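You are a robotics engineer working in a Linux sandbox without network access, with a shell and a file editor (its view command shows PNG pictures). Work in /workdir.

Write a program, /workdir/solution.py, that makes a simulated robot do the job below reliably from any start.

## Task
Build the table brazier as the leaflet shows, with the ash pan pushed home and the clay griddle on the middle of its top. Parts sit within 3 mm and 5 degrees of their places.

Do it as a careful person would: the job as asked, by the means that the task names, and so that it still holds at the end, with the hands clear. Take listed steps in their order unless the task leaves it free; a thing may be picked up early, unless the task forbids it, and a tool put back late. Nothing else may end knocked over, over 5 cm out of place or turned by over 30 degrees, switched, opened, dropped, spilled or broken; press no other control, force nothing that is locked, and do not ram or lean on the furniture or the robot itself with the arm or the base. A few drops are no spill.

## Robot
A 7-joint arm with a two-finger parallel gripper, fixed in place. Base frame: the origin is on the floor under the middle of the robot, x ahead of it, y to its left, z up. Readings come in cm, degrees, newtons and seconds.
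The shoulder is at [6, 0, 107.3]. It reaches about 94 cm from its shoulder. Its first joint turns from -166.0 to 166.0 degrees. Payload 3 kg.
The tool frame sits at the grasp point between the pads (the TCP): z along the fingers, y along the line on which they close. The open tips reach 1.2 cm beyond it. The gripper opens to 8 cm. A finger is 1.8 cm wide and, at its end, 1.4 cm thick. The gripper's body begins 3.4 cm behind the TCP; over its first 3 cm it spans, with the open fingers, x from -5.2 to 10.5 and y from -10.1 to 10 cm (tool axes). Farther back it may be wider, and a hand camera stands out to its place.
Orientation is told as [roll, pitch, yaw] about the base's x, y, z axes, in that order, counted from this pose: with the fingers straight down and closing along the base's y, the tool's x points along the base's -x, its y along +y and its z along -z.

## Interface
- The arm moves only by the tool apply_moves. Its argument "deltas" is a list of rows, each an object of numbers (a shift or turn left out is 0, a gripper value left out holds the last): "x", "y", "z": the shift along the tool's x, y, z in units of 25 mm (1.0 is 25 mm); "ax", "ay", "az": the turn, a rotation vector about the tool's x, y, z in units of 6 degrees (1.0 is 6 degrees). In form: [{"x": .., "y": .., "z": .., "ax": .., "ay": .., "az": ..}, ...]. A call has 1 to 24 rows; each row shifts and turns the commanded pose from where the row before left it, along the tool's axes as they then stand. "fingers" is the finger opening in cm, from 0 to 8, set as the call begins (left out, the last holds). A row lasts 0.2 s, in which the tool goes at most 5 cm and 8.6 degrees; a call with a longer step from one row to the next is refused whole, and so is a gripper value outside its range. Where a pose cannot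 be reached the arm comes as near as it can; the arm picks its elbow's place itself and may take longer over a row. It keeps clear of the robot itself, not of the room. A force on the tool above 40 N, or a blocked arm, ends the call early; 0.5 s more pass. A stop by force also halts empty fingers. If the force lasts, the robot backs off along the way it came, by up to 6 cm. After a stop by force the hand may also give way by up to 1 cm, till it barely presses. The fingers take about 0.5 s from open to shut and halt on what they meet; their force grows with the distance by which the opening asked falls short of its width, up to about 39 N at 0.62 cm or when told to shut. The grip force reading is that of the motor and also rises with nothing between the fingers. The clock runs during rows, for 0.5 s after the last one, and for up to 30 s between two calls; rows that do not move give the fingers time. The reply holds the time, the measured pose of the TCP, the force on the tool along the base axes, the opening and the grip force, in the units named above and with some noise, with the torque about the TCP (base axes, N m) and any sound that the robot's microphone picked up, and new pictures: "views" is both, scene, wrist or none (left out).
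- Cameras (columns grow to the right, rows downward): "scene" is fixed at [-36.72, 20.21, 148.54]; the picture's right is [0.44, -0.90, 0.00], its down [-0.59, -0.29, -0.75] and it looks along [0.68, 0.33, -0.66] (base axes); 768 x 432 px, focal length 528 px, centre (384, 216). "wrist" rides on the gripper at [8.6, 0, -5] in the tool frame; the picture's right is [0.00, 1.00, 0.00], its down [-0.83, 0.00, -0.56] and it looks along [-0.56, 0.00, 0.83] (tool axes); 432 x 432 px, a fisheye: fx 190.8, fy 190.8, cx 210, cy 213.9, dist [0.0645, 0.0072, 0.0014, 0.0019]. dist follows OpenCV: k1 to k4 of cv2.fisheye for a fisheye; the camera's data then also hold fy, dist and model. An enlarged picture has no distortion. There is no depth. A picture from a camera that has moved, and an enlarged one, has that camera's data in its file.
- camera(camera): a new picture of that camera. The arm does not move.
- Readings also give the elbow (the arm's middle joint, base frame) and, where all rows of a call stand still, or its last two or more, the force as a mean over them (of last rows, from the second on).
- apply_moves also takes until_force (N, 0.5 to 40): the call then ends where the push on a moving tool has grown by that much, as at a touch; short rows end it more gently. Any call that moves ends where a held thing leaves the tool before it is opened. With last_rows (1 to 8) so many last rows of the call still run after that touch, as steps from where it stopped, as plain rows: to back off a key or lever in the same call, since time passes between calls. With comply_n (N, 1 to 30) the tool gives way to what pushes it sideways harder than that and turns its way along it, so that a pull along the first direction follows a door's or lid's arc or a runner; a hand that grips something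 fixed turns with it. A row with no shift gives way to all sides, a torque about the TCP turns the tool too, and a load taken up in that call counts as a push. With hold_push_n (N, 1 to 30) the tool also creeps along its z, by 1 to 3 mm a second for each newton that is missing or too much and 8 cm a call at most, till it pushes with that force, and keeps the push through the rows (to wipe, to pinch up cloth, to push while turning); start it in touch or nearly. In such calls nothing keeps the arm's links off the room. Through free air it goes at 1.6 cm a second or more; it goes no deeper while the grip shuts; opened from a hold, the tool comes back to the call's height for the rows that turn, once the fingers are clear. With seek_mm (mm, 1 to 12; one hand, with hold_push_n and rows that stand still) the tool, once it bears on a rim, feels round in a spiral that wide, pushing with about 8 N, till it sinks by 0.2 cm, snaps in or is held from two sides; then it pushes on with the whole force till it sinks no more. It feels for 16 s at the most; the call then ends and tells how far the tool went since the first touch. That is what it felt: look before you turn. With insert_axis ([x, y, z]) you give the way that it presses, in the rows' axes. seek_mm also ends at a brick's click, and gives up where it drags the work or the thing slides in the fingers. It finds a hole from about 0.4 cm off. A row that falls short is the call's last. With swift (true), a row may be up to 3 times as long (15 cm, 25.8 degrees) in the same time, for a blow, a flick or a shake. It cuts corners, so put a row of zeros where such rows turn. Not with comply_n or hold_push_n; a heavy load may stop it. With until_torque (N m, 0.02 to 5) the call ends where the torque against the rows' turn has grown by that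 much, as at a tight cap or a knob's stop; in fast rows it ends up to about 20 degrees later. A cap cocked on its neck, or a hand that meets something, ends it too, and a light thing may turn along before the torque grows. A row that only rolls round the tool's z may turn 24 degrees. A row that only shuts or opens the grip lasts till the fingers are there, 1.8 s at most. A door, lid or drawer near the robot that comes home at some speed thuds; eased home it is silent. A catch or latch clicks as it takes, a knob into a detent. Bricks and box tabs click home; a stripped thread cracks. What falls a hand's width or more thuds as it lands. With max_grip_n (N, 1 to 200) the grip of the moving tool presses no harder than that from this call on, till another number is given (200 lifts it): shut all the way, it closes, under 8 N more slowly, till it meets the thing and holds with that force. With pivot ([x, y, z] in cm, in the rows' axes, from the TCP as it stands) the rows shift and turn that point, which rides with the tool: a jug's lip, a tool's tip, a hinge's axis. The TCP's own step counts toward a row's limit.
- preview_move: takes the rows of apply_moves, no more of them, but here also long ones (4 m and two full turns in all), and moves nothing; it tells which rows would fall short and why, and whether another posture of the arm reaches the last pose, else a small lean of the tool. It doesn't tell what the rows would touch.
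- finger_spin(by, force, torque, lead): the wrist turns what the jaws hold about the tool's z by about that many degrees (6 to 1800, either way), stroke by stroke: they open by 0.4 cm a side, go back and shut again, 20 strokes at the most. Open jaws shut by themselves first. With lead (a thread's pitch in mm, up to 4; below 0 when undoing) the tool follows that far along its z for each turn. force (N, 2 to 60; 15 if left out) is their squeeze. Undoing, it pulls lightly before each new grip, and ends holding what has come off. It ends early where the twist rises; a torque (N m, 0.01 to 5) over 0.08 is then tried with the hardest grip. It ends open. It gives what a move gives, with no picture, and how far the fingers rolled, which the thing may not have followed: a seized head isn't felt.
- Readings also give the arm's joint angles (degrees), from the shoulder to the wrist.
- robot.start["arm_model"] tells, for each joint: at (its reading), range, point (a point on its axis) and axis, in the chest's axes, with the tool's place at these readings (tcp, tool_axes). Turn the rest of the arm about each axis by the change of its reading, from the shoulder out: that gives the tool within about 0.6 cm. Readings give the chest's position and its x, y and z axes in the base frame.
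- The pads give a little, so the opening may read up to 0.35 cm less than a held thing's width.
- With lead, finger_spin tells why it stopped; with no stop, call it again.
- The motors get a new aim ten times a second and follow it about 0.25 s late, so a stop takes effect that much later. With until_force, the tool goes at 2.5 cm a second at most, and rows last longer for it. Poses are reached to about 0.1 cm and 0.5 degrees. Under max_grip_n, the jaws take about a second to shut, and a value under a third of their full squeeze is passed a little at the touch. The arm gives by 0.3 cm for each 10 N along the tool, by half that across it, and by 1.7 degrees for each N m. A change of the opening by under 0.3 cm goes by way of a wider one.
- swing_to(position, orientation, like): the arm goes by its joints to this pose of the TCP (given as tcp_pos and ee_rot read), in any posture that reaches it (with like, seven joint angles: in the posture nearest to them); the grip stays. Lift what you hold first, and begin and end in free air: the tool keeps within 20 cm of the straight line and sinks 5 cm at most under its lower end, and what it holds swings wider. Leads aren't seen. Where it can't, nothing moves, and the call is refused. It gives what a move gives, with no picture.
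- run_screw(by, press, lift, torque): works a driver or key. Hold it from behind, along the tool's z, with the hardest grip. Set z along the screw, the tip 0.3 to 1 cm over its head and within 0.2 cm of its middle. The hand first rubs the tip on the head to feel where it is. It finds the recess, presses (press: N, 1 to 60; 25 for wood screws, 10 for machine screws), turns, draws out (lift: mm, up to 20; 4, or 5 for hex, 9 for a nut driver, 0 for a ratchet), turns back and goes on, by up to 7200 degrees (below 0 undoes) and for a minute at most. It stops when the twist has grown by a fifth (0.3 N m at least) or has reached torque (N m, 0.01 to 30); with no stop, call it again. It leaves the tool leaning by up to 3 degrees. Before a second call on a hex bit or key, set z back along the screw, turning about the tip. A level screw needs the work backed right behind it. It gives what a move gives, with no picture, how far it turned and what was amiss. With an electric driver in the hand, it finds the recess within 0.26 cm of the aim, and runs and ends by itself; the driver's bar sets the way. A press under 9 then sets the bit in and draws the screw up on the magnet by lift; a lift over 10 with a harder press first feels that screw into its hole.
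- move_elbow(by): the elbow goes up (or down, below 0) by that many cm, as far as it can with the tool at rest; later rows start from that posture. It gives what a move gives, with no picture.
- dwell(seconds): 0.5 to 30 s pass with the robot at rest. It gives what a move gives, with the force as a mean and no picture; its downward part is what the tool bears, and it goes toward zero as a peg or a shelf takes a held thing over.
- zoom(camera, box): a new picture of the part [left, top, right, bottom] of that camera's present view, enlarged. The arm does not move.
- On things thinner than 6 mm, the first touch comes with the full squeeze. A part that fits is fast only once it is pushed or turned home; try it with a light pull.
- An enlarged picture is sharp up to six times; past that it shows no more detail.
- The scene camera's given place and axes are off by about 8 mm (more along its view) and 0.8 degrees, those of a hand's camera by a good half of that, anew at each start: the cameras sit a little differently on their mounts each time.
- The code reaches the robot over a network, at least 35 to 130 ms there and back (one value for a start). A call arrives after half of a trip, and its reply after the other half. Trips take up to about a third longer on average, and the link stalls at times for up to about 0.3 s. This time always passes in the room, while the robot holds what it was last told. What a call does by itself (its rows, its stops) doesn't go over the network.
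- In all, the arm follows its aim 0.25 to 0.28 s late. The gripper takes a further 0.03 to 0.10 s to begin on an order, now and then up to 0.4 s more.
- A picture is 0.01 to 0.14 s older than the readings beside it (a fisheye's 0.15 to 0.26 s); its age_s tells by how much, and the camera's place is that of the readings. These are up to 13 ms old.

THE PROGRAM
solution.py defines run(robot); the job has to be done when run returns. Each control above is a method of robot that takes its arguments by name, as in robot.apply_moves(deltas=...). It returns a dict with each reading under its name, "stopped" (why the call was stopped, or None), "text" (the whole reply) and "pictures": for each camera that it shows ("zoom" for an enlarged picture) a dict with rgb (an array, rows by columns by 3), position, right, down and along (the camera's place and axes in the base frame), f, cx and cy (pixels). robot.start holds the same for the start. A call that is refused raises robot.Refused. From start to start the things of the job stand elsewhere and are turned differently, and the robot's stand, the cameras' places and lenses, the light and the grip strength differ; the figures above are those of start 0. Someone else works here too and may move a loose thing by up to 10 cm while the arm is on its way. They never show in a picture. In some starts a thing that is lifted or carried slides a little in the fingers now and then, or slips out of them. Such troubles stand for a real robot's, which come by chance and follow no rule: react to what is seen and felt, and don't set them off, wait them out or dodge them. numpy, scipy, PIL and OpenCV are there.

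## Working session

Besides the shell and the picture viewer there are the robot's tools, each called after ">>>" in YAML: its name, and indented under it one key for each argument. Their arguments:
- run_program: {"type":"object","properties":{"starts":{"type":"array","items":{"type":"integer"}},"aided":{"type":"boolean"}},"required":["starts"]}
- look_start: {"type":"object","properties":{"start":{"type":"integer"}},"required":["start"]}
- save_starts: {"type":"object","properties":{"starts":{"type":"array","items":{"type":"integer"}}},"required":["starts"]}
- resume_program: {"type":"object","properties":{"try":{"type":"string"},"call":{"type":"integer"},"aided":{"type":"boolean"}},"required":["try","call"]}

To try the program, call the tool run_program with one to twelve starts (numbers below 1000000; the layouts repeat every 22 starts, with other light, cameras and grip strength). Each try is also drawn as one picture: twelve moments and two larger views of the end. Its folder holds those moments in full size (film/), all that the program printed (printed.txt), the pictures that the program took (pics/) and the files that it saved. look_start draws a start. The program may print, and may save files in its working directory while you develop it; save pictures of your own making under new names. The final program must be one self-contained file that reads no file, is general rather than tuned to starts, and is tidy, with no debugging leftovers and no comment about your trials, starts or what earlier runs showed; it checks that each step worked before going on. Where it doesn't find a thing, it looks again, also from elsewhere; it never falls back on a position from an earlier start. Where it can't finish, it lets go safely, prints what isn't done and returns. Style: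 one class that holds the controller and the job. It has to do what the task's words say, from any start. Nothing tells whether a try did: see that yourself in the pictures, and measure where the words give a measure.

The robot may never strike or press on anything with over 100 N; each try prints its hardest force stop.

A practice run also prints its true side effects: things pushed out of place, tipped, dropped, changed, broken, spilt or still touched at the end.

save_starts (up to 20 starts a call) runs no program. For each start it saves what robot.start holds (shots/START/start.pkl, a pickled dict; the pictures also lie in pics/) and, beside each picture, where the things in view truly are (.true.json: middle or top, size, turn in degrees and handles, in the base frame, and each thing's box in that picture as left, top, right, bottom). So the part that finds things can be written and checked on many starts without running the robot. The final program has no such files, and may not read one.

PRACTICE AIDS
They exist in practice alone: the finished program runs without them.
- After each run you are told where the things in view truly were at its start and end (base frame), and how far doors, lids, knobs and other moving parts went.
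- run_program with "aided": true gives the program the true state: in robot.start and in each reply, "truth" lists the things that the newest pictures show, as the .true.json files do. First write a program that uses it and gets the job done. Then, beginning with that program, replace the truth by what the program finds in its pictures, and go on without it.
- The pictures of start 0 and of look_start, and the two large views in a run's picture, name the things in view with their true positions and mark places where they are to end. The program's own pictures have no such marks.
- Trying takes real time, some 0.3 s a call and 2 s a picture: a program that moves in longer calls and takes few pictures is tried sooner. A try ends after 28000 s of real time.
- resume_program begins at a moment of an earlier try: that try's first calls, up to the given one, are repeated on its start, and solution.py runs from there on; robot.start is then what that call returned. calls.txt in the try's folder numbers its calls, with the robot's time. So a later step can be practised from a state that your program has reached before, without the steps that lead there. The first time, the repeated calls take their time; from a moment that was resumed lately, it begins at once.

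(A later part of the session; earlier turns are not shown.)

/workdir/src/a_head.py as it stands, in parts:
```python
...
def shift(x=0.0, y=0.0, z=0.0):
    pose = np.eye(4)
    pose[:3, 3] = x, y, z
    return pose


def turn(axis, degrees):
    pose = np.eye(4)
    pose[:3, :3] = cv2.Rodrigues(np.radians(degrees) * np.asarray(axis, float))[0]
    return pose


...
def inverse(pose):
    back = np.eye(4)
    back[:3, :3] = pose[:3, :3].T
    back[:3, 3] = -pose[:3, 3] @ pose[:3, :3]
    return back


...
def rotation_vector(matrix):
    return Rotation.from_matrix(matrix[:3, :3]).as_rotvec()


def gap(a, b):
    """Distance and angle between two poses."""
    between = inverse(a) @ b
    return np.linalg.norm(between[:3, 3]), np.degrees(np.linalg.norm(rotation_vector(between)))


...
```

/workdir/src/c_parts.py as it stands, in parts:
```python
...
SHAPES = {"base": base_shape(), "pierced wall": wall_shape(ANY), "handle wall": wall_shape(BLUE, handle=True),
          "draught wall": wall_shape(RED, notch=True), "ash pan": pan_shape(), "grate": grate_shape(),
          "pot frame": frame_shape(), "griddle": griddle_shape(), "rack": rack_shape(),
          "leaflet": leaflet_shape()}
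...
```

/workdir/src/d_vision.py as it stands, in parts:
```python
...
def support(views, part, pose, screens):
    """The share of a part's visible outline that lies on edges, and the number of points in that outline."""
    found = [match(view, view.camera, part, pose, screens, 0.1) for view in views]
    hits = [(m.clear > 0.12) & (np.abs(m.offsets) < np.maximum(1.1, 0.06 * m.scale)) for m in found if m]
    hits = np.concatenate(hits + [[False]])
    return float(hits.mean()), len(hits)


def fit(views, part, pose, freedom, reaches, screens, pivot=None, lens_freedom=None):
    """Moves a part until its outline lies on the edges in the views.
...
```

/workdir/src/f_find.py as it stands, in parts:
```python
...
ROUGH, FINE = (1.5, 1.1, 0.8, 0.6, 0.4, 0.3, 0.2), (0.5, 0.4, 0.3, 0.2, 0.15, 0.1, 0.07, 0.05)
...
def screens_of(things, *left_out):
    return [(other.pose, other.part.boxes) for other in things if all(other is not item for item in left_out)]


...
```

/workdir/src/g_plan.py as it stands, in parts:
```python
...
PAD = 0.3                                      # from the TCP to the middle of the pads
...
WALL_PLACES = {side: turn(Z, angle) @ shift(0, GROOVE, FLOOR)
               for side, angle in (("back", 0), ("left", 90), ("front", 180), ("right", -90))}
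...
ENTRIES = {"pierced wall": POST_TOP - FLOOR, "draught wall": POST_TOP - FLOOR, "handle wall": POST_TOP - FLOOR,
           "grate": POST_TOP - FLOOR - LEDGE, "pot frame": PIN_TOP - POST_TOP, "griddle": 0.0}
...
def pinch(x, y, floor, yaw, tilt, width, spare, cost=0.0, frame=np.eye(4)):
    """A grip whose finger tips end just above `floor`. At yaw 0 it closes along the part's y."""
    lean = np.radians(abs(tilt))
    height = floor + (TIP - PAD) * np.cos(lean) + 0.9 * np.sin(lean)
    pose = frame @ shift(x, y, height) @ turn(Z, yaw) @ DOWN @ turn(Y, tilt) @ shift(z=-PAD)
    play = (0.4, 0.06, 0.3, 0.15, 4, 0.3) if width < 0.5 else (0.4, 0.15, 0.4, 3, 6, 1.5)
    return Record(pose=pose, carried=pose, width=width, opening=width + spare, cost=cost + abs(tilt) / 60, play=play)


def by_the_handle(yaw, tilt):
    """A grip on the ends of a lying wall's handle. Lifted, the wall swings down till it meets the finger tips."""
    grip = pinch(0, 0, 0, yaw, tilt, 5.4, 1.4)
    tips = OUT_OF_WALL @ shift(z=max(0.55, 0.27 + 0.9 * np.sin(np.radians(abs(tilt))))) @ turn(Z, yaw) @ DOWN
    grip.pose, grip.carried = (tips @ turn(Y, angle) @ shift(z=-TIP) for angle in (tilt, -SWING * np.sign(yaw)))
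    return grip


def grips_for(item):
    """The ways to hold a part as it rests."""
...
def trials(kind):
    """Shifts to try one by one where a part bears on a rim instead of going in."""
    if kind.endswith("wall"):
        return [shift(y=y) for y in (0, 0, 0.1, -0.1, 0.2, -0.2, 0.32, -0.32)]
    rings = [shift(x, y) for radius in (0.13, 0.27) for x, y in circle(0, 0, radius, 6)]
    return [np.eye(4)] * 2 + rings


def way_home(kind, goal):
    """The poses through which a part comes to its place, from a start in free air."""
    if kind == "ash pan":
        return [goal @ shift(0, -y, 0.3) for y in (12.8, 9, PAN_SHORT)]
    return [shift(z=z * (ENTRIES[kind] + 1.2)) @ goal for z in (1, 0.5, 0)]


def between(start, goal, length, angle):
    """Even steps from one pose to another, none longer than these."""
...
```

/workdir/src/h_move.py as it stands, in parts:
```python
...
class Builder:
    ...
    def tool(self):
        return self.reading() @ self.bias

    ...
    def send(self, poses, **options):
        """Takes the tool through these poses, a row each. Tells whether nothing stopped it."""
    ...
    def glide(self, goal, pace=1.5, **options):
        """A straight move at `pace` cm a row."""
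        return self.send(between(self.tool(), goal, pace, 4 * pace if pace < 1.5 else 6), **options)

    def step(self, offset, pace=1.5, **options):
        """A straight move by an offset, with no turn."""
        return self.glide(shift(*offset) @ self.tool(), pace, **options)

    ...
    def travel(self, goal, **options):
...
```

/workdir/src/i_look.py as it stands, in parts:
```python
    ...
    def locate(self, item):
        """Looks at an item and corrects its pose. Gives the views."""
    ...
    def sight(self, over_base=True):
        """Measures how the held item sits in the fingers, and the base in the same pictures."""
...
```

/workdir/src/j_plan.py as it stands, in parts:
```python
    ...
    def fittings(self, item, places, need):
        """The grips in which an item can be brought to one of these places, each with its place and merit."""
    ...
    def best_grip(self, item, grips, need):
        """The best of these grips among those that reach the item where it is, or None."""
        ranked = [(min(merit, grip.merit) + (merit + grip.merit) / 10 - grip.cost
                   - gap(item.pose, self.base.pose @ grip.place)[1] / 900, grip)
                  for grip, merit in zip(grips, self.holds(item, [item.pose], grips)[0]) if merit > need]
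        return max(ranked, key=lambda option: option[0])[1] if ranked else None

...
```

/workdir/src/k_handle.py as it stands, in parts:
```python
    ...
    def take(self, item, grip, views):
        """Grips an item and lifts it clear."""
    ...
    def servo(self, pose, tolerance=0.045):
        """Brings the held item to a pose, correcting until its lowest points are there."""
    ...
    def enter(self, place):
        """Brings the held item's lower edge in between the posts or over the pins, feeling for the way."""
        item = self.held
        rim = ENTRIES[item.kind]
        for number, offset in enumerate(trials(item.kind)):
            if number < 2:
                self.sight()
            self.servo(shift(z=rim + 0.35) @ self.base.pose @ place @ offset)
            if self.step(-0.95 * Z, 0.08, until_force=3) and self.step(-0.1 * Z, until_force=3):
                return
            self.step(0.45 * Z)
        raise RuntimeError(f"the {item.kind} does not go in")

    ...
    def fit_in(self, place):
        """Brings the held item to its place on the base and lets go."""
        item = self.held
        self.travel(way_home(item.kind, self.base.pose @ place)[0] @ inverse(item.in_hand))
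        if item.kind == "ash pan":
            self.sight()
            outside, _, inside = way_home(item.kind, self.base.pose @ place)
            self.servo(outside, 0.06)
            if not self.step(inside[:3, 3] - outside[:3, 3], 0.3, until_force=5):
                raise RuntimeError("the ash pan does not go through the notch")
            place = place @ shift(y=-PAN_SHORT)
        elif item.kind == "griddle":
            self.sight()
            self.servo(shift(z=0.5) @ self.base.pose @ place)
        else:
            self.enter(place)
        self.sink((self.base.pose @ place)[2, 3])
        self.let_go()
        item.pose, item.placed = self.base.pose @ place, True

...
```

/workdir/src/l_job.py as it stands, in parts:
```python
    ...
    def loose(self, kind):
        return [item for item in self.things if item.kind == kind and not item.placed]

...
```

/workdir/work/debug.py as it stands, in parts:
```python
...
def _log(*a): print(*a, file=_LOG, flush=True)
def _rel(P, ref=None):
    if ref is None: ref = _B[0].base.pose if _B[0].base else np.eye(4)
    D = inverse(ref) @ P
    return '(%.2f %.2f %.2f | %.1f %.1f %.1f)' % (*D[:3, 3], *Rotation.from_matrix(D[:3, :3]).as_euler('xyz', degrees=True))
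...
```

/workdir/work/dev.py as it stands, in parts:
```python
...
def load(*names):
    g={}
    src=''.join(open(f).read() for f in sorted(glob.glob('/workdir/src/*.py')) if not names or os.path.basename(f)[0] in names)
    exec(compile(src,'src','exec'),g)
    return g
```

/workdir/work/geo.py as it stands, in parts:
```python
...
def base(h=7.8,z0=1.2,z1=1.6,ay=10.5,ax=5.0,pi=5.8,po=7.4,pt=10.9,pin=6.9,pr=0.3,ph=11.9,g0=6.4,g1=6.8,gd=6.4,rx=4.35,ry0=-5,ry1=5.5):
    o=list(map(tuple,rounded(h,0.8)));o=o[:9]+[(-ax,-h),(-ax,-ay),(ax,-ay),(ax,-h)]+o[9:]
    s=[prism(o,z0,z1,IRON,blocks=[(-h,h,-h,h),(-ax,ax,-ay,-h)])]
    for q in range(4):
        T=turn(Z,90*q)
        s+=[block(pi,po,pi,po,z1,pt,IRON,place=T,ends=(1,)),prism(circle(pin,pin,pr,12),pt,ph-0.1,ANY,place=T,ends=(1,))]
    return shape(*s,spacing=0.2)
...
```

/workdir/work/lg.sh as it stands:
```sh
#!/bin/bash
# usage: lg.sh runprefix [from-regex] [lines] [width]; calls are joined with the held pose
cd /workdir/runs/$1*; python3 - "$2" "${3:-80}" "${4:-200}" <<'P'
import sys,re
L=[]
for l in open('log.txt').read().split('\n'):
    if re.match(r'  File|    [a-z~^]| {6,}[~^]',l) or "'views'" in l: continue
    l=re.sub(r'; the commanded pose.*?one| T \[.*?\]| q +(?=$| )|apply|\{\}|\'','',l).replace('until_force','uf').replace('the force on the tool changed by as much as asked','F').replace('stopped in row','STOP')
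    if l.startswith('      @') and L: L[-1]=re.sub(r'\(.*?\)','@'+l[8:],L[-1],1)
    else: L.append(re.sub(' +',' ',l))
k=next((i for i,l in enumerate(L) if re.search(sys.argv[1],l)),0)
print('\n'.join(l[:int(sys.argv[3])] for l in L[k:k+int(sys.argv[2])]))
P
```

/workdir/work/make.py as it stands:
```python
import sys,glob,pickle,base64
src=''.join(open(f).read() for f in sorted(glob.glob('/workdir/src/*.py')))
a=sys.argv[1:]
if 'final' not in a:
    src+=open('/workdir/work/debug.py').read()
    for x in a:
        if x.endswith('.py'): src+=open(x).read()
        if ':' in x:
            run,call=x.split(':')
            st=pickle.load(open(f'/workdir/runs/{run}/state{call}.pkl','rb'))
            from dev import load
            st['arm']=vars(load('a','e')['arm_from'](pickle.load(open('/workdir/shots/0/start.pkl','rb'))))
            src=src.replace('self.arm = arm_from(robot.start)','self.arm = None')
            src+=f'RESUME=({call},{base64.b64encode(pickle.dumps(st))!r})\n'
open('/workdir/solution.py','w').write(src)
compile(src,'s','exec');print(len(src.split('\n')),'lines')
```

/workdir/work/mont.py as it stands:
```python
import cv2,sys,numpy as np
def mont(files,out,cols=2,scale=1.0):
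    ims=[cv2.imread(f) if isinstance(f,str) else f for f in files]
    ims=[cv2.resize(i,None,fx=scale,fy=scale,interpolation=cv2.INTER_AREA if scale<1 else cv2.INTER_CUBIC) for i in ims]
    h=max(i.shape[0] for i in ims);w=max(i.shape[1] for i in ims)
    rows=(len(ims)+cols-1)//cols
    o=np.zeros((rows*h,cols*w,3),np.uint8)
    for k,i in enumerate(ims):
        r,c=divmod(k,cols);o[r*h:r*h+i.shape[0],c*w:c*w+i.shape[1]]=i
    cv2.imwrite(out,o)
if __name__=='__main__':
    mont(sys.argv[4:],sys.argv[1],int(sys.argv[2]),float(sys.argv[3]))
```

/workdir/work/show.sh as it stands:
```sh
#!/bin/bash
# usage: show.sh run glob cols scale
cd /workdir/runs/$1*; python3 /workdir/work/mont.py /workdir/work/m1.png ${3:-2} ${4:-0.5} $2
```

```bash
cd /workdir; cat src/e_arm.py; ls runs/021_start9; cat runs/021_start9/calls.txt | sed -n '76,84p' | cut -c1-200
```

```text
# ---------------------------------------------------------------- arm and hand

DOWN = turn(Y, 180)                            # the tool with its fingers straight down
TIP = 1.15                                     # how far the finger tips reach beyond the TCP
CAMERA_MOUNT = shift(8.62, 0, -5.04) @ turn(Y, -34.27) @ turn(Z, 90)
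HAND = np.array([[(-2.3, -10.2, -6), (2.3, 10.2, -3.4)], [(-3.1, -10.2, -10.5), (3.1, 10.2, -6)],
                 [(-5.3, -1.8, -8.8), (-2, 1.8, -3.9)], [(6.9, -1.4, -9), (10.6, 1.4, -4.6)],
                 [(3, -0.7, -10.2), (7, 0.7, -6.5)], [(-4.5, -9.5, -15), (4.5, 10.2, -10.5)]])


def hand_boxes(opening):
    """The hand's body and fingers in the tool frame."""
    half = opening / 2
    finger = np.array([[(-0.9, half, -0.9), (0.9, half + 1.4, TIP)],
                       [(-1.05, half + 0.4, -3.4), (1.05, half + 2.3, -0.9)]])
    return np.concatenate([HAND, finger, np.sort(finger * (1, -1, 1), axis=1)])


def blocks_at(pose, boxes):
    """Boxes as rows of centre, three axes and half sizes."""
    rows = np.empty((len(boxes), 5, 3))
    rows[:, 0], rows[:, 1:4], rows[:, 4] = carry(pose, boxes.mean(1)), pose[:3, :3].T, np.ptp(boxes, axis=1) / 2
    return rows


def clearance(these, those):
    """The least gap between two sets of blocks, below zero if they overlap (separating axes)."""
    radius = np.linalg.norm(these[:, None, 4], axis=2) + np.linalg.norm(those[:, 4], axis=1)
    i, j = np.nonzero(np.linalg.norm(these[:, None, 0] - those[:, 0], axis=2) < radius + 4)
    if not len(i):
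        return 4.0
    a, b = these[i], those[j]
    mixed = np.cross(a[:, 1:4, None], b[:, None, 1:4]).reshape(-1, 9, 3)
    axes = np.concatenate([a[:, 1:4], b[:, 1:4], unit(mixed + 1e-7 * a[:, 1:2])], 1)
    width = sum(np.abs(axes @ c[:, 1:4].transpose(0, 2, 1)) @ c[:, 4, :, None] for c in (a, b))
    apart = np.abs(axes @ (a[:, 0] - b[:, 0])[:, :, None]) - width
    return min(4.0, float(apart.max(1).min()))


def lowest(blocks):
    return float(np.min(blocks[:, 0, 2] - np.sum(np.abs(blocks[:, 1:4, 2]) * blocks[:, 4], 1)))


def arm_from(start):
    """The arm's joints in the robot's frame, from the readings at the start."""
    model, chest = start["arm_model"], np.array(start["chest position"])
    tool = shift(*(chest + model["tcp"]))
    tool[:3, :3] = Rotation.from_matrix(np.transpose(model["tool_axes"])).as_matrix()
    return Record(at=np.radians(model["at"]), limits=np.radians(model["range"]).T, tool=tool,
                  points=chest + model["point"], axes=unit(np.array(model["axis"])))


def forward(arm, joints):
    """For rows of joint angles (radians): tool poses, and each joint's point and axis."""
    frame = np.tile(np.eye(4), (len(joints), 1, 1))
    points, axes = np.empty((2, len(joints), 7, 3))
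    for n, (point, axis) in enumerate(zip(arm.points, arm.axes)):
        points[:, n], axes[:, n] = frame[:, :3, :3] @ point + frame[:, :3, 3], frame[:, :3, :3] @ axis
        angle = (joints[:, n] - arm.at[n])[:, None, None]
        skew = np.cross(np.eye(3), axis)
        step = np.tile(np.eye(4), (len(joints), 1, 1))
        step[:, :3, :3] += np.sin(angle) * skew + (1 - np.cos(angle)) * (skew @ skew)
        step[:, :3, 3] = point - step[:, :3, :3] @ point
        frame = frame @ step
    return frame @ arm.tool, points, axes


def postures(arm, poses, seeds=None):
    """Joint angles with the elbow up for these tool poses, and for each the room left (degrees).

    The room is the least distance of a joint from its end or of the elbow from straight;
    it is below zero where the pose is out of reach.
    """
    poses = np.reshape(poses, (-1, 4, 4))
    low, high = arm.limits.copy()
    low[3], low[5] = np.radians(27), np.radians(-20)
    if seeds is None:
        bearing = heading((poses[:, :3, 3] - 12 * poses[:, :3, 2] - arm.points[0]).T)
        level = Rotation.from_matrix(poses[:, :3, :3] @ DOWN[:3, :3]).as_quat()
        yaw = 2 * np.degrees(np.arctan2(level[:, 2], level[:, 3]))
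        seeds = np.tile([0.0, 25, 0, 100, 0, 60, 0], (len(poses), 1))
        seeds[:, 0], seeds[:, 6] = bearing, wrap(bearing - yaw + 45) - 45
        seeds = np.radians(seeds)
    joints = np.array(np.broadcast_to(seeds, (len(poses), 7)))
    for sweep in range(40):
        reached, points, axes = forward(arm, joints)
        twist = Rotation.from_matrix(poses[:, :3, :3] @ reached[:, :3, :3].transpose(0, 2, 1)).as_rotvec()
        error = np.c_[poses[:, :3, 3] - reached[:, :3, 3], 30 * twist]
        jacobian = np.concatenate([np.cross(axes, reached[:, None, :3, 3] - points), 30 * axes], 2)
        wish = 0.3 * (np.exp(-5 * (joints - low)) - np.exp(-5 * (high - joints)))
        wish[:, 2] -= 0.3 * joints[:, 2]
        wish *= sweep < 30
        square = jacobian.transpose(0, 2, 1) @ jacobian + np.eye(6) * (8 if sweep < 12 else 0.5)
        rest = error[..., None] - jacobian.transpose(0, 2, 1) @ wish[..., None]
        step = wish + (jacobian @ np.linalg.solve(square, rest))[..., 0]
        step /= np.maximum(1, np.abs(step).max(1, keepdims=True) / 0.35)
        joints = np.clip(joints + step, low, high)
    room = np.degrees(np.minimum(joints - low, high - joints).min(1))
    return joints, np.where(np.linalg.norm(error, axis=1) < 0.05, room, -1.0)


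def wrist_blocks(arm, joints):
    """Blocks round the forearm and the wrist."""
    _, (points,), (axes,) = forward(arm, joints[None])
    offset = unit(points[6] - points[5] - axes[6] * np.dot(points[6] - points[5], axes[6]))
    return np.array([[points[5] + 4.2 * offset, offset, axes[5], axes[6], (9.4, 5.5, 6)],
                     [points[5] - 14 * axes[4], axes[4], axes[5], np.cross(axes[4], axes[5]), (18, 10, 5)]])




def outward(arm, pose):
    """The level direction from the shoulder to a pose."""
    return unit((pose[:3, 3] - arm.points[0]) * (1, 1, 0))
calls.txt
d001_re_pierced_wall.jpg
d001_re_pierced_wall.pkl
d002_re_pierced_wall.jpg
d002_re_pierced_wall.pkl
d003_sight_pierced_wall.jpg
d003_sight_pierced_wall.pkl
d004_re_pierced_wall.jpg
d004_re_pierced_wall.pkl
d005_re_handle_wall.jpg
d005_re_handle_wall.pkl
d006_re_handle_wall.jpg
d006_re_handle_wall.pkl
d007_sight_handle_wall.jpg
d007_sight_handle_wall.pkl
d008_sight_handle_wall.jpg
d008_sight_handle_wall.pkl
d009_re_handle_wall.jpg
d009_re_handle_wall.pkl
d010_re_handle_wall.jpg
d010_re_handle_wall.pkl
d011_re_handle_wall.jpg
d011_re_handle_wall.pkl
d012_sight_handle_wall.jpg
d012_sight_handle_wall.pkl
d013_sight_handle_wall.jpg
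d013_sight_handle_wall.pkl
d014_sight_handle_wall.jpg
d014_sight_handle_wall.pkl
film
film.png
log.txt
pics
printed.txt
solution.py
state20.pkl
state46.pkl
state79.pkl
76 119.8 s apply_moves
77 122.7 s apply_moves
78 125.4 s apply_moves
79 126.2 s apply_moves
80 126.2 s zoom
81 131.9 s apply_moves
82 132.7 s apply_moves
83 133.4 s apply_moves
84 133.5 s zoom
```

```bash
cd /workdir; work/lg.sh 021 'call 79' 60 170; work/show.sh 021 'd01[234]*.jpg' 1 0.6
```

```text
INSTALL handle wall call 79 cpu 4
 #80 t131.9 24 (16.34 9.20 14.60 | -0.6 -5.0 -26.7) F [-0.2, 0.5, -0.4] w 1.72 0.1 q [58, 37, 4, 94, -10, 51, 94] 
 #81 t132.7 1 (16.65 9.38 14.49 | -0.4 -5.0 -30.2) F [0.5, -0.5, -0.3] w 1.72 0.0
REMEASURE handle wall True (15.64 4.81 2.42 | 105.0 -0.2 156.8) change (0.03 -0.02 -0.02 | -0.5 -0.3 -0.0) mid [40.89 59.5 75.47] [([40.9, 59.4, 75.5], 157.0, 105), ([30.
TAKE handle wall (0.00 1.69 6.64 | -180.0 82.0 -90.0)
 #84 t139.1 24 {fingers: 6.8} (17.84 10.57 10.46 | 4.8 1.7 156.1) F [0.5, 0.3, 0.8] w 6.76 0.1 q [35, 52, 35, 81, -34, 62, -78] 
 #85 t142.1 12 {fingers: 6.8} (18.29 10.96 8.33 | -0.3 -6.6 -113.1) F [0.3, -0.4, 0.2] w 6.76 0.1 q [29, 62, 46, 75, -44, 68, -167] 
REMEASURE handle wall True (15.61 4.82 2.43 | 104.8 -0.2 156.7) change (0.03 0.01 -0.01 | -0.3 -0.0 -0.0) mid [40.86 59.51 75.5 ] [([40.9, 59.4, 75.5], 157.0, 105), ([30.
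 #88 t145.1 3 {uf: 6} (18.33 10.97 4.80 | -0.0 -7.0 -113.4) F [-0.3, 0.2, 0.3] w 6.76 0.0
 #89 t147.1 7 {uf: 5} (18.41 11.05 2.44 | -0.0 -7.0 -113.3) F [-0.2, 0.4, 0.7] w 6.76 0.2 q [31, 68, 44, 72, -47, 66, -166] 
 #90 t149.0 4 {fingers: 0.0} (18.39 11.04 2.39 | -0.0 -7.0 -113.4) F [-0.1, -0.03, 0.25] w 5.27 22.4
 #91 t152.0 12 {uf: 15} @(15.88 5.41 4.20 | 66.7 -0.0 156.5) F [-0.7, 0.1, -2.6] w 5.24 21.7 q [29, 62, 47, 75, -45, 69, -166] 
SIGHT handle wall base (0.00 0.00 0.00 | 0.0 0.0 0.0) item (15.94 5.55 3.95 | 65.3 0.0 156.6) from grip (0.00 0.00 0.10 | -0.0 1.5 0.0) [0.84/181] [41.04 59.88 80.04] [([
 #93 t158.5 24 (-8.05 -4.30 22.32 | 10.6 55.2 -171.0) F [-0.4, 0.6, -2.6] w 5.23 21.5 q [46, 8, 51, 135, -65, 75, -46] 
 #94 t159.8 4 (-8.21 -0.03 19.62 | 1.0 58.5 -178.9) F [-0.2, 0.4, -3.0] w 5.23 21.2
SIGHT handle wall base (0.02 0.01 -0.00 | 0.0 0.0 0.2) item (-7.34 -0.00 12.09 | 7.1 0.8 89.9) from grip (0.11 -0.04 0.18 | -0.3 -5.7 -0.2) [0.79/149, 0.83/149] [16.56 50
 #98 t165.2 5 {uf: 6} @(-6.70 0.07 11.25 | -0.0 0.0 89.8) F [-0.5, 0.1, -1.7] w 5.23 21.7
 #99 t166.0 1 {uf: 6} @(-6.61 -0.02 11.20 | -0.0 -0.0 89.8) F [-0.9, 0.7, -2.3] w 5.23 21.3
 #100 t167.8 12 {uf: 3} @(-6.57 -0.01 10.95 | -0.0 0.0 89.9) F [0.9, 0.7, -0.3] w 5.23 21.5 q [56, 25, 45, 127, -80, 88, -31] STOP 6: the force on the tool changed by as 
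 #101 t168.5 1 @(-6.54 -0.03 11.42 | 0.1 -0.0 89.7) F [0.5, 0.1, -2.0] w 5.23 21.6
SIGHT handle wall base (0.00 -0.02 -0.00 | 0.0 -0.0 0.0) item (-6.98 -0.02 11.39 | 3.6 0.2 89.7) from grip (0.16 -0.07 0.20 | -0.5 -9.4 -0.3) [0.66/150, 0.73/150] [16.65 
 #105 t173.2 3 {uf: 6} @(-6.70 -0.05 11.17 | -0.1 -0.0 90.1) F [0.3, -0.5, -2.4] w 5.23 21.2
 #106 t174.0 1 {uf: 6} @(-6.61 -0.03 11.27 | -0.1 -0.1 90.2) F [-0.4, 0.3, -1.8] w 5.23 21.3
 #107 t176.3 12 {uf: 3} @(-6.54 0.01 10.89 | -0.1 -0.2 90.1) F [-0.1, -0.4, 0.0] w 5.23 21.2 q [58, 26, 44, 127, -82, 92, -30] STOP 9: the force on the tool changed by as
 #108 t177.1 1 @(-6.55 -0.04 11.26 | 0.0 -0.0 90.1) F [0.2, 0.1, -2.4] w 5.23 21.0
 #109 t177.8 1 {uf: 6} @(-6.67 0.03 11.27 | -0.1 -0.0 90.1) F [-0.3, 0.7, -2.8] w 5.23 21.3
 #110 t179.9 12 {uf: 3} @(-6.69 0.02 10.94 | -0.1 0.1 90.2) F [-0.7, 0.4, -0.3] w 5.22 21.2 q [58, 27, 44, 127, -82, 92, -30] STOP 7: the force on the tool changed by as 
 #111 t180.7 1 @(-6.67 0.03 11.38 | 0.0 -0.0 90.1) F [1.1, -0.7, -3.3] w 5.22 21.2
 #112 t181.4 1 {uf: 6} @(-6.54 0.05 11.34 | -0.1 -0.0 90.1) F [0.6, 0.7, -2.6] w 5.22 21.0
 #113 t183.9 12 {uf: 3} @(-6.58 0.02 10.88 | -0.1 -0.2 90.2) F [0.3, -0.3, 0.1] w 5.22 21.3 q [58, 26, 44, 127, -82, 92, -30] STOP 9: the force on the tool changed by as 
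 #114 t184.6 1 @(-6.58 0.02 11.26 | 0.0 -0.0 90.1) F [0.1, 0.0, -1.8] w 5.22 21.7
 #115 t185.4 1 {uf: 6} @(-6.74 -0.05 11.31 | -0.1 -0.0 90.1) F [0.1, -0.1, -2.4] w 5.22 21.4
 #116 t186.2 1 {uf: 6} @(-6.76 0.08 11.17 | -0.1 -0.0 90.2) F [0.2, 0.3, -2.4] w 5.22 21.1
 #117 t188.0 12 {uf: 3} @(-6.69 0.06 10.98 | -0.1 0.1 90.1) F [0.0, 0.5, 0.4] w 5.22 21.2 q [58, 27, 44, 127, -82, 92, -30] STOP 6: the force on the tool changed by as mu
 #118 t188.8 1 @(-6.76 0.05 11.45 | 0.0 -0.0 90.2) F [0.0, -0.3, -3.6] w 5.22 21.4
 #119 t189.5 1 {uf: 6} @(-6.38 0.04 11.31 | -0.1 -0.0 90.1) F [0.0, -0.5, -1.6] w 5.22 21.8
 #120 t191.7 12 {uf: 3} @(-6.43 0.04 10.96 | -0.1 0.1 90.2) F [0.4, -0.7, 0.7] w 5.22 21.3 q [58, 26, 44, 127, -82, 92, -30] STOP 8: the force on the tool changed by as m
 #121 t192.4 1 @(-6.44 0.06 11.41 | 0.0 -0.0 90.2) F [0.2, 0.4, -2.7] w 5.22 21.7
 #122 t193.4 2 {uf: 6} @(-6.82 -0.05 11.30 | -0.1 -0.0 90.1) F [0.1, 0.4, -1.8] w 5.22 21.3
 #123 t194.2 1 {uf: 6} @(-6.88 -0.05 11.22 | -0.1 -0.0 90.2) F [-0.3, 0.1, -2.3] w 5.22 21.7
 #124 t195.9 12 {uf: 3} @(-6.87 0.04 10.95 | -0.1 0.2 90.2) F [-0.6, 0.3, 0.2] w 5.22 20.9 q [59, 27, 44, 127, -82, 92, -30] STOP 6: the force on the tool changed by as m
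 #125 t196.7 1 @(-6.91 0.04 11.36 | 0.1 -0.3 90.1) F [1.1, 0.3, -2.6] w 5.22 21.8
 #126 t197.7 2 {uf: 6} @(-6.39 -0.01 11.34 | 0.1 -0.3 90.2) F [0.1, -0.6, -2.5] w 5.22 21.1
 #127 t198.4 1 {uf: 6} @(-6.27 0.01 11.32 | 0.1 -0.3 90.2) F [-0.5, -0.8, -2.5] w 5.22 21.8
 #128 t200.3 12 {uf: 3} @(-6.24 0.00 11.03 | 0.1 -0.3 90.1) F [-0.1, -0.7, -1.9] w 5.22 21.3 q [58, 26, 44, 128, -82, 91, -30] STOP 7: the force on the tool changed by as
 #129 t201.1 1 @(-6.18 0.00 11.42 | 0.1 -0.3 90.1) F [0.0, 0.4, -2.0] w 5.22 21.3
RAISE in enter the handle wall does not go in
Traceback (most recent call last):
RuntimeError: the handle wall does not go in
<stdin>:6: DeprecationWarning: 'count' is passed as positional argument
```

View /workdir/work/m1.png

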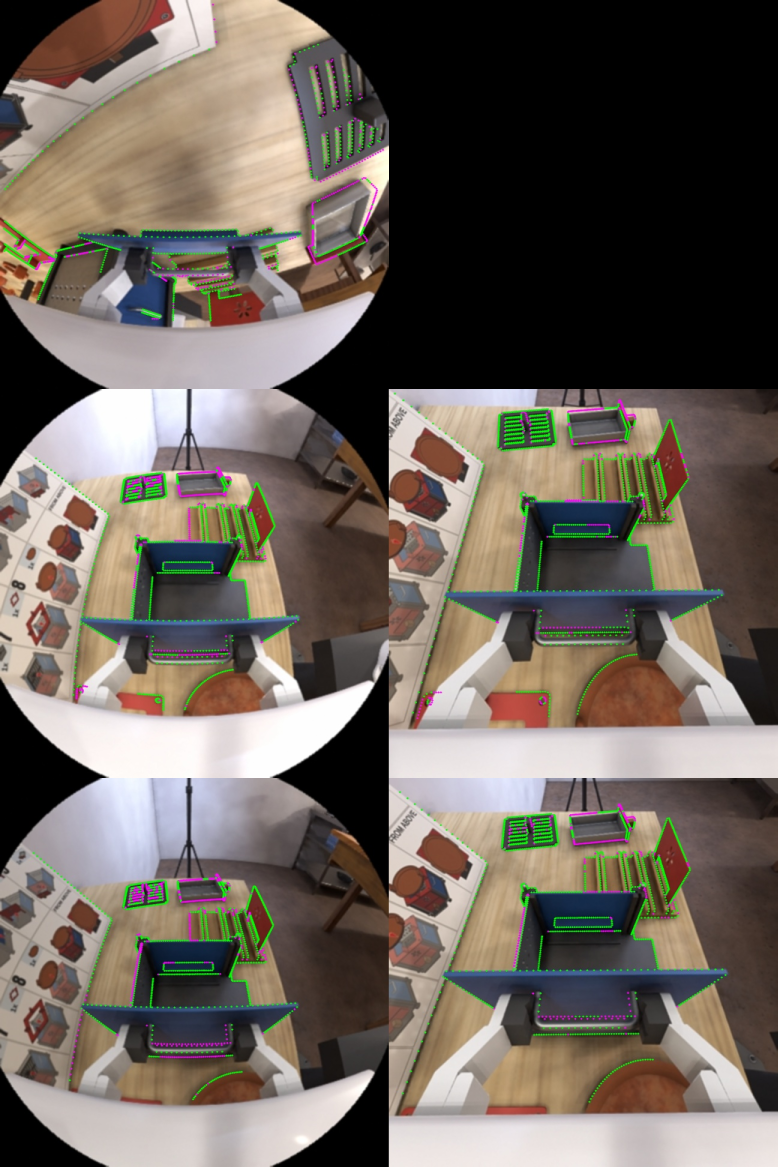

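```bash
cd /workdir/work; cat > x1.py <<'E'
def EXPERIMENT(b):
    item = [t for t in b.loose('handle wall')][0]
    views = b.locate(item)
    grips = b.fittings(item, [WALL_PLACES['left']], 0.7)
    grip = b.best_grip(item, grips, 0.7)
    b.take(item, grip, views)
    goal = shift(z=ENTRIES[item.kind] + 1.2) @ b.base.pose @ grip.place
    def s(label):
        b.sight(over_base=False); _log('>>>', label, 't', b.reply['t'], _rel(item.in_hand @ item.grip.carried, np.eye(4)), _rel(item.pose))
    for tilt in (20, 10, 0):
        b.travel(goal @ turn(X, tilt) @ inverse(item.in_hand)) if tilt == 20 else b.glide(goal @ turn(X, tilt) @ inverse(item.in_hand), 0.4)
        s('arrive %d' % tilt)
        b.robot.dwell(seconds=5); s('dwell')
        b.robot.dwell(seconds=5); s('dwell')
        for d in (0.15, -0.15, 0.15, -0.15): b.step(d * X, 0.4, until_force=6)
        s('steps')
E
python3 make.py 021_start9:79 x1.py
```

```text
1553 lines
```

>>> resume_program:
  try: "021_start9"
  call: 79
  aided: true

```text
start 9: the program ran to its end; ended at 217 s after 47 calls; force stops 0; side effects: br side0 is still touched; picture: runs/022_start9/film.png
truly, at the start (base frame, cm): pierced wall middle [41.3, 39.5, 79.3], turned 1.0 degrees; handle wall middle [40.9, 59.4, 75.5], turned 157.0 degrees; handle wall middle [41.3, 47.4, 79.3], turned 1.0 degrees; draught wall middle [41.4, 36.2, 79.3], turned 1.0 degrees; ash pan middle [58.5, 45.9, 75.7], turned 10.0 degrees; fire grate middle [59.1, 63.5, 75.5], turned 9.0 degrees; pot frame middle [1.0, 62.5, 75.0], turned 0.0 degrees; clay griddle middle [4.8, 43.1, 75.5], turned 87.0 degrees; wall rack middle [41.3, 42.3, 75.1], turned 1.0 degrees
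truly, at the end (base frame, cm): pierced wall middle [23.6, 57.2, 80.3], turned 0.0 degrees; handle wall middle [16.6, 50.6, 90.5], turned 90.0 degrees; handle wall middle [30.3, 50.6, 80.3], turned -90.0 degrees; draught wall middle [41.4, 36.2, 79.3], turned 1.0 degrees; ash pan middle [58.5, 45.9, 75.7], turned 10.0 degrees; fire grate middle [59.1, 63.5, 75.5], turned 9.0 degrees; pot frame middle [1.0, 62.5, 75.0], turned 0.0 degrees; clay griddle middle [4.8, 43.1, 75.5], turned 87.0 degrees; brazier base middle [23.5, 49.2, 79.9], turned 0.0 degrees; brazier leaflet middle [26.5, 80.4, 87.3], turned 0.0 degrees; wall rack middle [41.3, 42.3, 75.1], turned 1.0 degrees
calls 125 t 216.6 real 68 cpu 4
```

```bash
cd /workdir; grep -E '>>>|TAKE' runs/022*/log.txt | cut -c1-150; grep SIGHT runs/022*/log.txt | sed 's/.*from grip//' | cut -c1-110 | head -3
```

```text
TAKE handle wall (0.00 1.69 6.64 | -180.0 82.0 -90.0)
>>> arrive 20 t 159.3 (-0.03 0.01 0.12 | -0.0 -0.8 -0.1) (-6.31 0.15 11.99 | 19.9 0.2 90.3)
>>> dwell t 165.7 (-0.04 0.01 0.12 | -0.0 -0.8 -0.1) (-6.32 0.14 11.99 | 19.8 0.2 90.3)
>>> dwell t 172.1 (-0.04 0.02 0.12 | -0.0 -0.7 -0.0) (-6.31 0.14 11.98 | 19.8 0.2 90.3)
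>>> steps t 176.1 (-0.04 0.02 0.13 | 0.0 -0.7 0.0) (-6.42 0.10 12.14 | 19.8 0.1 90.3)
>>> arrive 10 t 179.2 (-0.10 0.02 0.17 | 0.1 -0.9 0.1) (-6.60 -0.06 12.04 | 10.1 -0.1 89.8)
>>> dwell t 185.8 (-0.10 0.02 0.18 | 0.1 -1.2 0.0) (-6.64 -0.07 12.04 | 10.4 -0.1 89.8)
>>> dwell t 192.4 (-0.09 0.02 0.18 | 0.1 -1.4 0.1) (-6.66 -0.07 12.05 | 10.6 -0.1 89.8)
>>> steps t 196.6 (-0.09 0.02 0.18 | 0.1 -1.6 0.1) (-6.67 -0.05 12.05 | 10.8 -0.1 89.8)
>>> arrive 0 t 199.7 (0.01 0.02 0.18 | 0.0 -5.3 -0.1) (-7.06 0.02 12.14 | 3.7 -0.1 89.9)
>>> dwell t 206.3 (0.02 0.00 0.18 | -0.1 -5.9 -0.1) (-7.13 0.01 12.14 | 4.3 0.1 89.8)
>>> dwell t 212.7 (0.03 -0.02 0.18 | -0.2 -6.3 -0.2) (-7.18 0.03 12.14 | 4.7 0.1 89.8)
>>> steps t 216.6 (0.03 -0.04 0.18 | -0.3 -6.6 -0.3) (-7.16 0.07 12.04 | 5.0 0.3 89.7)
 (-0.02 -0.01 0.10 | -0.0 -1.2 -0.1) ['0.85/177'] [41.01 59.82 80.04] [([41.0, 59.6, 80.0], 157.0, 68), ([30.3
 (-0.03 0.01 0.12 | -0.0 -0.8 -0.1) ['0.67/177'] [18.55 50.81 90.31] [([18.5, 50.7, 90.2], 90.0, 20), ([30.3, 
 (-0.04 0.01 0.12 | -0.0 -0.8 -0.1) ['0.67/178'] [18.54 50.81 90.31] [([18.5, 50.7, 90.2], 91.0, 20), ([30.3, 
```

```bash
cd /workdir; python3 - <<'E'
import re
def sub(f,a,b):
    s=open(f).read(); assert a in s,(f,a); open(f,'w').write(s.replace(a,b))
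sub('src/g_plan.py','''    return Record(pose=pose, carried=pose, width=width, opening=width + spare, cost=cost + abs(tilt) / 60, play=play)''',
'''    return Record(pose=pose, carried=pose, hang=np.eye(4), width=width, opening=width + spare,
                  cost=cost + abs(tilt) / 60, play=play)''')
sub('src/g_plan.py','''    """A grip on the ends of a lying wall's handle. Lifted, the wall swings down till it meets the finger tips."""
    grip = pinch(0, 0, 0, yaw, tilt, 5.4, 1.4)
''','''    """A grip on the ends of a lying wall's handle.

    Lifted, the wall swings down till it meets the finger tips. Upright, its weight would turn it back,
    so it is kept hanging aslant until the grooves hold its lower edge.
    """
    grip = pinch(0, 0, 0, yaw, tilt, 5.4, 1.4)
    grip.hang = turn(X, 13)
''')
sub('src/k_handle.py','''        for number, offset in enumerate(trials(item.kind)):
            if number < 2:
                self.sight()
            self.servo(shift(z=rim + 0.35) @ self.base.pose @ place @ offset)
            if self.step(-0.95 * Z, 0.08, until_force=3) and self.step(-0.1 * Z, until_force=3):
                return
            self.step(0.45 * Z)
''','''        aslant = gap(item.grip.hang, np.eye(4))[1] > 1
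        for number, offset in enumerate(trials(item.kind)):
            if number < 2 or number % 2 == 0:
                self.sight()
            self.servo(shift(z=rim + 0.35) @ self.base.pose @ place @ offset @ item.grip.hang)
            if self.step(-(0.75 if aslant else 0.95) * Z, 0.08, until_force=3):
                inside = shift(z=-0.1 - 0.3 * aslant) @ item.pose @ inverse(item.grip.hang)
                poses = between(item.pose, inside, 0.1, 1.5)
                if self.send([pose @ inverse(item.in_hand) for pose in poses], until_force=3):
                    return
            self.step((shift(z=rim + 0.4) @ self.base.pose @ place - item.pose)[2, 3] * Z)
''')
sub('src/k_handle.py','''self.travel(way_home(item.kind, self.base.pose @ place)[0] @ inverse(item.in_hand))''','''self.travel(way_home(item.kind, self.base.pose @ place)[0] @ item.grip.hang @ inverse(item.in_hand))''')
sub('work/lg.sh',"L[-1],1)","L[-1],count=1)")
E
cd work; python3 make.py 021_start9:79
```

```text
1547 lines
```

>>> resume_program:
  try: "021_start9"
  call: 79
  aided: true

```text
start 9: the program ran to its end; ended at 183 s after 31 calls; force stops 0; side effects: br side0 is still touched; picture: runs/023_start9/film.png
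truly, at the start (base frame, cm): pierced wall middle [41.3, 39.5, 79.3], turned 1.0 degrees; handle wall middle [40.9, 59.4, 75.5], turned 157.0 degrees; handle wall middle [41.3, 47.4, 79.3], turned 1.0 degrees; draught wall middle [41.4, 36.2, 79.3], turned 1.0 degrees; ash pan middle [58.5, 45.9, 75.7], turned 10.0 degrees; fire grate middle [59.1, 63.5, 75.5], turned 9.0 degrees; pot frame middle [1.0, 62.5, 75.0], turned 0.0 degrees; clay griddle middle [4.8, 43.1, 75.5], turned 87.0 degrees; wall rack middle [41.3, 42.3, 75.1], turned 1.0 degrees
truly, at the end (base frame, cm): pierced wall middle [23.6, 57.2, 80.3], turned 0.0 degrees; handle wall middle [14.9, 50.3, 83.7], turned 91.0 degrees; handle wall middle [30.3, 50.6, 80.3], turned -90.0 degrees; draught wall middle [41.4, 36.2, 79.3], turned 1.0 degrees; ash pan middle [58.5, 45.9, 75.7], turned 10.0 degrees; fire grate middle [59.1, 63.5, 75.5], turned 9.0 degrees; pot frame middle [1.0, 62.5, 75.0], turned 0.0 degrees; clay griddle middle [4.8, 43.1, 75.5], turned 87.0 degrees; brazier base middle [23.5, 49.2, 79.9], turned 0.0 degrees; wall rack middle [41.3, 42.3, 75.1], turned 1.0 degrees; brazier leaflet middle [26.5, 80.4, 87.3], turned 0.0 degrees
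 come to rest where it should")
RuntimeError: the handle wall does not come to rest where it should

calls 109 t 182.7 real 36 cpu 5
```

```bash
cd /workdir; work/lg.sh 023 'SIGHT' 30 170
```

```text
SIGHT handle wall base (0.00 0.00 0.00 | 0.0 0.0 0.0) item (15.87 5.54 3.78 | 64.5 -0.2 156.5) from grip (-0.03 -0.02 0.13 | 0.0 2.2 0.1) [0.83/181] [40.98 59.84 79.92] [
 #93 t158.5 24 (-6.43 0.04 19.73 | 0.4 44.6 -179.4) F [-0.1, -0.2, -1.2] w 5.22 21.6 q [44, 14, 46, 130, -66, 64, -46] 
SIGHT handle wall base (0.01 0.03 -0.01 | 0.0 0.0 0.0) item (-5.16 0.24 12.52 | 4.6 -0.3 90.2) from grip (0.42 -0.09 -0.00 | 0.3 10.8 0.5) [0.69/214, 0.70/214] [18.53 50.
 #97 t164.4 6 {uf: 6} @(-6.56 -0.01 11.46 | 12.7 0.1 89.8) F [0.1, -0.7, -2.6] w 5.22 21.6
 #98 t165.2 1 {uf: 6} @(-6.61 0.02 11.32 | 13.3 -0.2 89.7) F [0.3, 0.6, -2.6] w 5.22 21.4
 #99 t166.0 1 {uf: 6} @(-6.64 -0.04 11.13 | 12.7 0.1 90.3) F [0.1, -0.3, -2.9] w 5.22 21.3
 #100 t168.5 10 {uf: 3} @(-6.60 -0.13 10.38 | 12.7 0.1 90.3) F [0.7, -0.2, -2.2] w 5.22 22.0 q [42, 14, 46, 132, -61, 56, -50] 
 #101 t170.9 9 {uf: 3} (-8.44 -0.30 17.01 | 1.1 49.2 -178.7) F [-0.2, 0.6, -2.6] w 5.22 21.3 q [50, 19, 45, 130, -71, 70, -39] 
 #102 t174.1 20 {uf: 6} @(-6.72 -0.02 5.79 | -0.1 0.2 90.3) F [-0.6, 0.5, -1.6] w 5.21 20.3 q [53, 26, 42, 128, -76, 71, -34] STOP 13: the force on the tool changed by as
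 #103 t175.5 4 {comply_n: 1.5} (-8.50 -0.30 12.92 | 1.1 49.2 -178.7) F [-1.62, -0.3, -1.46] w 5.21 21.4
 #104 t176.4 9 {uf: 6} @(-6.70 -0.06 5.81 | -0.1 0.1 90.5) F [-2.3, 0.3, -0.3] w 5.19 20.7 q [53, 26, 42, 129, -76, 71, -34] STOP 2: the force on the tool changed by as m
 #105 t177.8 4 {comply_n: 1.5} (-8.52 -0.26 12.88 | 1.1 49.2 -178.7) F [-1.57, 0.17, -1.02] w 5.19 21.3
 #106 t178.9 9 {uf: 6} @(-6.75 -0.02 5.76 | -0.1 0.2 90.3) F [-0.2, 0.1, -0.5] w 5.19 21.0 q [53, 26, 42, 128, -76, 71, -34] STOP 2: the force on the tool changed by as m
 #107 t180.2 4 {comply_n: 1.5} (-8.50 -0.31 12.95 | 1.2 49.1 -178.7) F [-2.05, 0.03, -1.23] w 5.19 21.0
 #108 t181.3 9 {uf: 6} @(-6.80 -0.11 5.75 | -0.0 0.1 90.4) F [-3.1, 0.0, 1.9] w 5.19 20.7 q [53, 26, 42, 129, -76, 70, -34] STOP 3: the force on the tool changed by as mu
 #109 t182.7 4 {comply_n: 1.5} (-8.62 -0.31 12.81 | 1.1 49.2 -178.7) F [-2.48, 0.1, -0.55] w 5.19 20.7
RAISE in sink the handle wall does not come to rest where it should
Traceback (most recent call last):
RuntimeError: the handle wall does not come to rest where it should
```

```bash
cd /workdir; ls runs/023*/ runs/023*/pics; work/show.sh 023 'd004*.jpg' 1 1.0
```

```text
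runs/023_start9/:
calls.txt
d001_re_handle_wall.jpg
d001_re_handle_wall.pkl
d002_re_handle_wall.jpg
d002_re_handle_wall.pkl
d003_sight_handle_wall.jpg
d003_sight_handle_wall.pkl
d004_sight_handle_wall.jpg
d004_sight_handle_wall.pkl
film
film.png
log.txt
pics
printed.txt
solution.py
state79.pkl

runs/023_start9/pics:
101_wrist.json
101_wrist.png
102_scene.json
102_scene.png
105_wrist.json
105_wrist.png
107_zoom.json
107_zoom.png
111_wrist.json
111_wrist.png
112_zoom.json
112_zoom.png
118_wrist.json
118_wrist.png
120_wrist.json
120_wrist.png
121_zoom.json
121_zoom.png
122_zoom.json
122_zoom.png
```

View /workdir/work/m1.png

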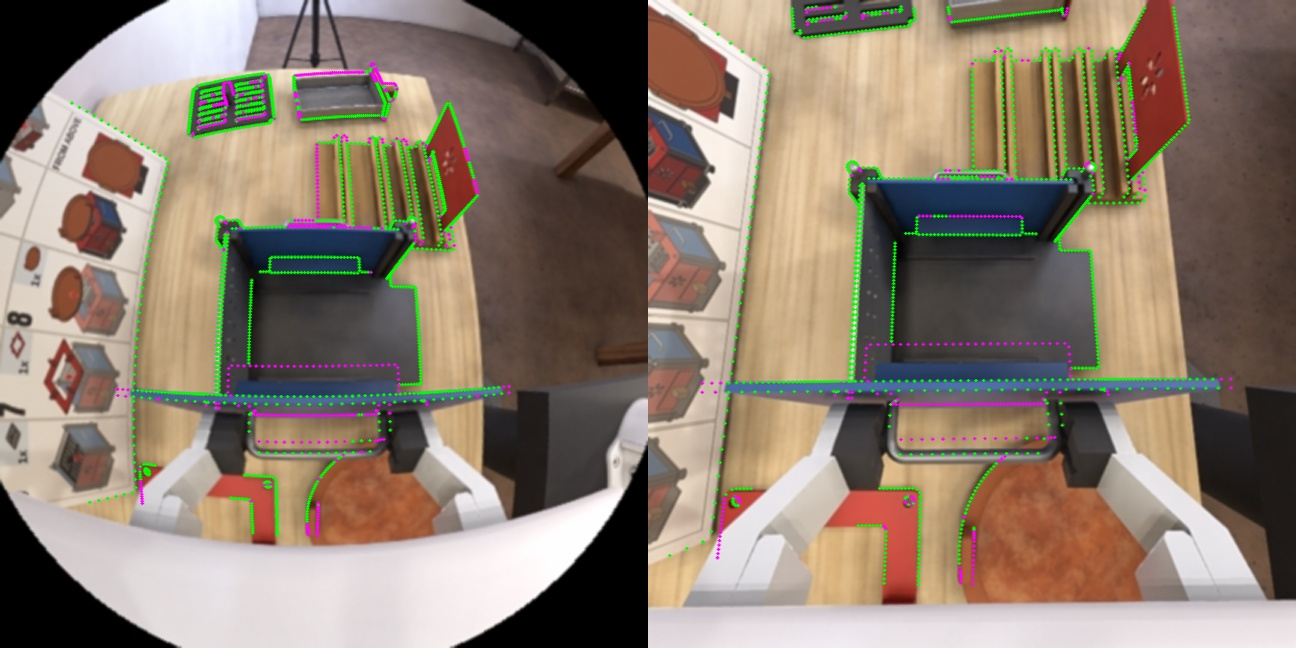

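```bash
cd /workdir/work; cat dev.py; cat > sg.py <<'E'
import sys,glob,pickle,time,numpy as np
from dev import load
M=load('a','b','c','d','e','f','g'); globals().update({k:v for k,v in M.items() if not k.startswith('__')})
def rel(D): return '(%.2f %.2f %.2f | %.1f %.1f %.1f)' % (*D[:3, 3], *Rotation.from_matrix(D[:3, :3]).as_euler('xyz', degrees=True))
def get(f):
    V,st=pickle.load(open(f,'rb'))
    views=[Record(**dict(v,rgb=v['rgb'].astype(np.float32))) for v in V]
    things=[Record(part=SHAPES[t['kind']], **{k: (Record(**v) if isinstance(v, dict) else v) for k, v in t.items()}) for t in st['things']]
    held=[t for t,h in zip(things,st['held']) if h]
    return views,things,held[0] if held else None
if __name__=='__main__':
  for f in sys.argv[1:]:
    views,things,item=get(f); tool=views[0].hand[0]
    screens,tips=screens_of(things,item),tool@shift(z=PAD)
    print(f,item.kind,len(views))
    for reaches in (FINE[3:],FINE[1:],ROUGH[2:4]+FINE):
        out=[];t=time.time()
        for angle in (0,5,-5,10,-10,20,-20):
            guess=tips@turn(Y,angle)@inverse(tips)@tool@inverse(item.grip.carried)
            pose,_=fit(views,item.part,guess,item.grip.play,reaches,screens,tips)
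            D=inverse(tool)@pose@item.grip.carried
            out.append('%.1f:%.2f'%(np.degrees(rotation_vector(D)[1]),support(views,item.part,pose,screens)[0]))
        print('  ',reaches[0],*out,'%.1fs'%(time.time()-t))
E
python3 sg.py ../runs/023*/d00[34]*.pkl ../runs/021*/d01[34]*.pkl ../runs/021*/d00[38]*.pkl ../runs/022*/d005*.pkl
```

```text
import sys,pickle,glob,os
sys.path.insert(0,'/workdir/work')
from mont import mont
def load(*names):
    g={}
    src=''.join(open(f).read() for f in sorted(glob.glob('/workdir/src/*.py')) if not names or os.path.basename(f)[0] in names)
    exec(compile(src,'src','exec'),g)
    return g
../runs/023_start9/d003_sight_handle_wall.pkl handle wall 1
   0.2 2.2:0.86 2.3:0.86 -0.5:0.49 10.2:0.64 -4.6:0.29 17.0:0.38 -20.4:0.19 0.1s
   0.4 2.2:0.83 2.2:0.83 2.2:0.83 10.3:0.62 -1.9:0.48 16.0:0.46 -15.3:0.43 0.1s
   0.8 2.2:0.82 2.2:0.83 2.2:0.82 13.4:0.49 2.2:0.82 14.0:0.47 -15.2:0.43 0.2s
../runs/023_start9/d004_sight_handle_wall.pkl handle wall 2
   0.2 0.8:0.48 3.1:0.60 0.5:0.48 9.3:0.35 -0.5:0.47 17.0:0.13 -20.8:0.29 0.2s
   0.4 3.3:0.63 3.3:0.63 0.8:0.48 3.3:0.63 0.1:0.48 10.7:0.66 -15.4:0.43 0.3s
   0.8 3.3:0.63 3.3:0.63 3.3:0.63 3.3:0.63 -0.8:0.46 10.8:0.65 -0.6:0.47 0.4s
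../runs/021_start9/d013_sight_handle_wall.pkl handle wall 2
   0.2 -0.2:0.55 0.8:0.31 -4.4:0.63 10.5:0.24 -11.0:0.58 18.9:0.36 -15.6:0.55 0.2s
   0.4 -5.7:0.82 -4.1:0.66 -5.8:0.81 10.5:0.24 -5.8:0.82 17.8:0.37 -11.9:0.56 0.3s
   0.8 -5.7:0.82 -5.7:0.82 -5.8:0.81 13.9:0.39 -5.8:0.81 16.6:0.28 -5.9:0.82 0.4s
../runs/021_start9/d014_sight_handle_wall.pkl handle wall 2
   0.2 -3.1:0.41 4.2:0.29 -6.2:0.52 10.7:0.12 -9.4:0.46 19.2:0.37 -20.2:0.49 0.2s
   0.4 -8.8:0.67 0.5:0.54 -9.3:0.70 5.4:0.31 -9.4:0.70 18.8:0.37 -19.8:0.49 0.3s
   0.8 -9.2:0.71 -9.1:0.71 -9.3:0.70 -2.8:0.50 -9.4:0.70 18.1:0.25 -9.5:0.70 0.4s
../runs/021_start9/d003_sight_pierced_wall.pkl pierced wall 3
   0.2 0.3:0.90 3.1:0.83 -0.2:0.91 8.5:0.78 -5.9:0.73 16.2:0.62 -19.1:0.49 0.3s
   0.4 0.4:0.89 0.6:0.90 0.0:0.90 6.0:0.79 -0.3:0.90 14.4:0.68 -19.3:0.50 0.4s
   0.8 0.4:0.89 0.6:0.90 0.0:0.90 0.9:0.89 -0.3:0.91 11.0:0.77 -9.7:0.69 0.6s
../runs/021_start9/d008_sight_handle_wall.pkl handle wall 3
   0.2 0.4:0.87 1.3:0.83 -1.2:0.80 6.9:0.67 -7.1:0.59 16.0:0.55 -18.5:0.44 0.3s
   0.4 0.4:0.86 0.5:0.86 0.3:0.87 4.7:0.71 -1.9:0.77 14.0:0.57 -15.9:0.44 0.4s
   0.8 0.4:0.86 0.5:0.86 0.3:0.87 0.6:0.87 0.2:0.87 10.7:0.61 -13.2:0.52 0.6s
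../runs/022_start9/d005_sight_handle_wall.pkl handle wall 1
   0.2 -0.8:0.72 3.3:0.40 -4.1:0.55 11.1:0.44 -8.6:0.35 19.1:0.27 -17.1:0.35 0.1s
   0.4 -0.8:0.66 -0.7:0.66 -3.9:0.62 10.2:0.50 -4.1:0.55 19.2:0.26 -11.6:0.42 0.1s
   0.8 -0.8:0.66 -0.7:0.66 -0.8:0.66 -0.7:0.66 -4.1:0.55 11.3:0.63 -5.6:0.56 0.2s
```

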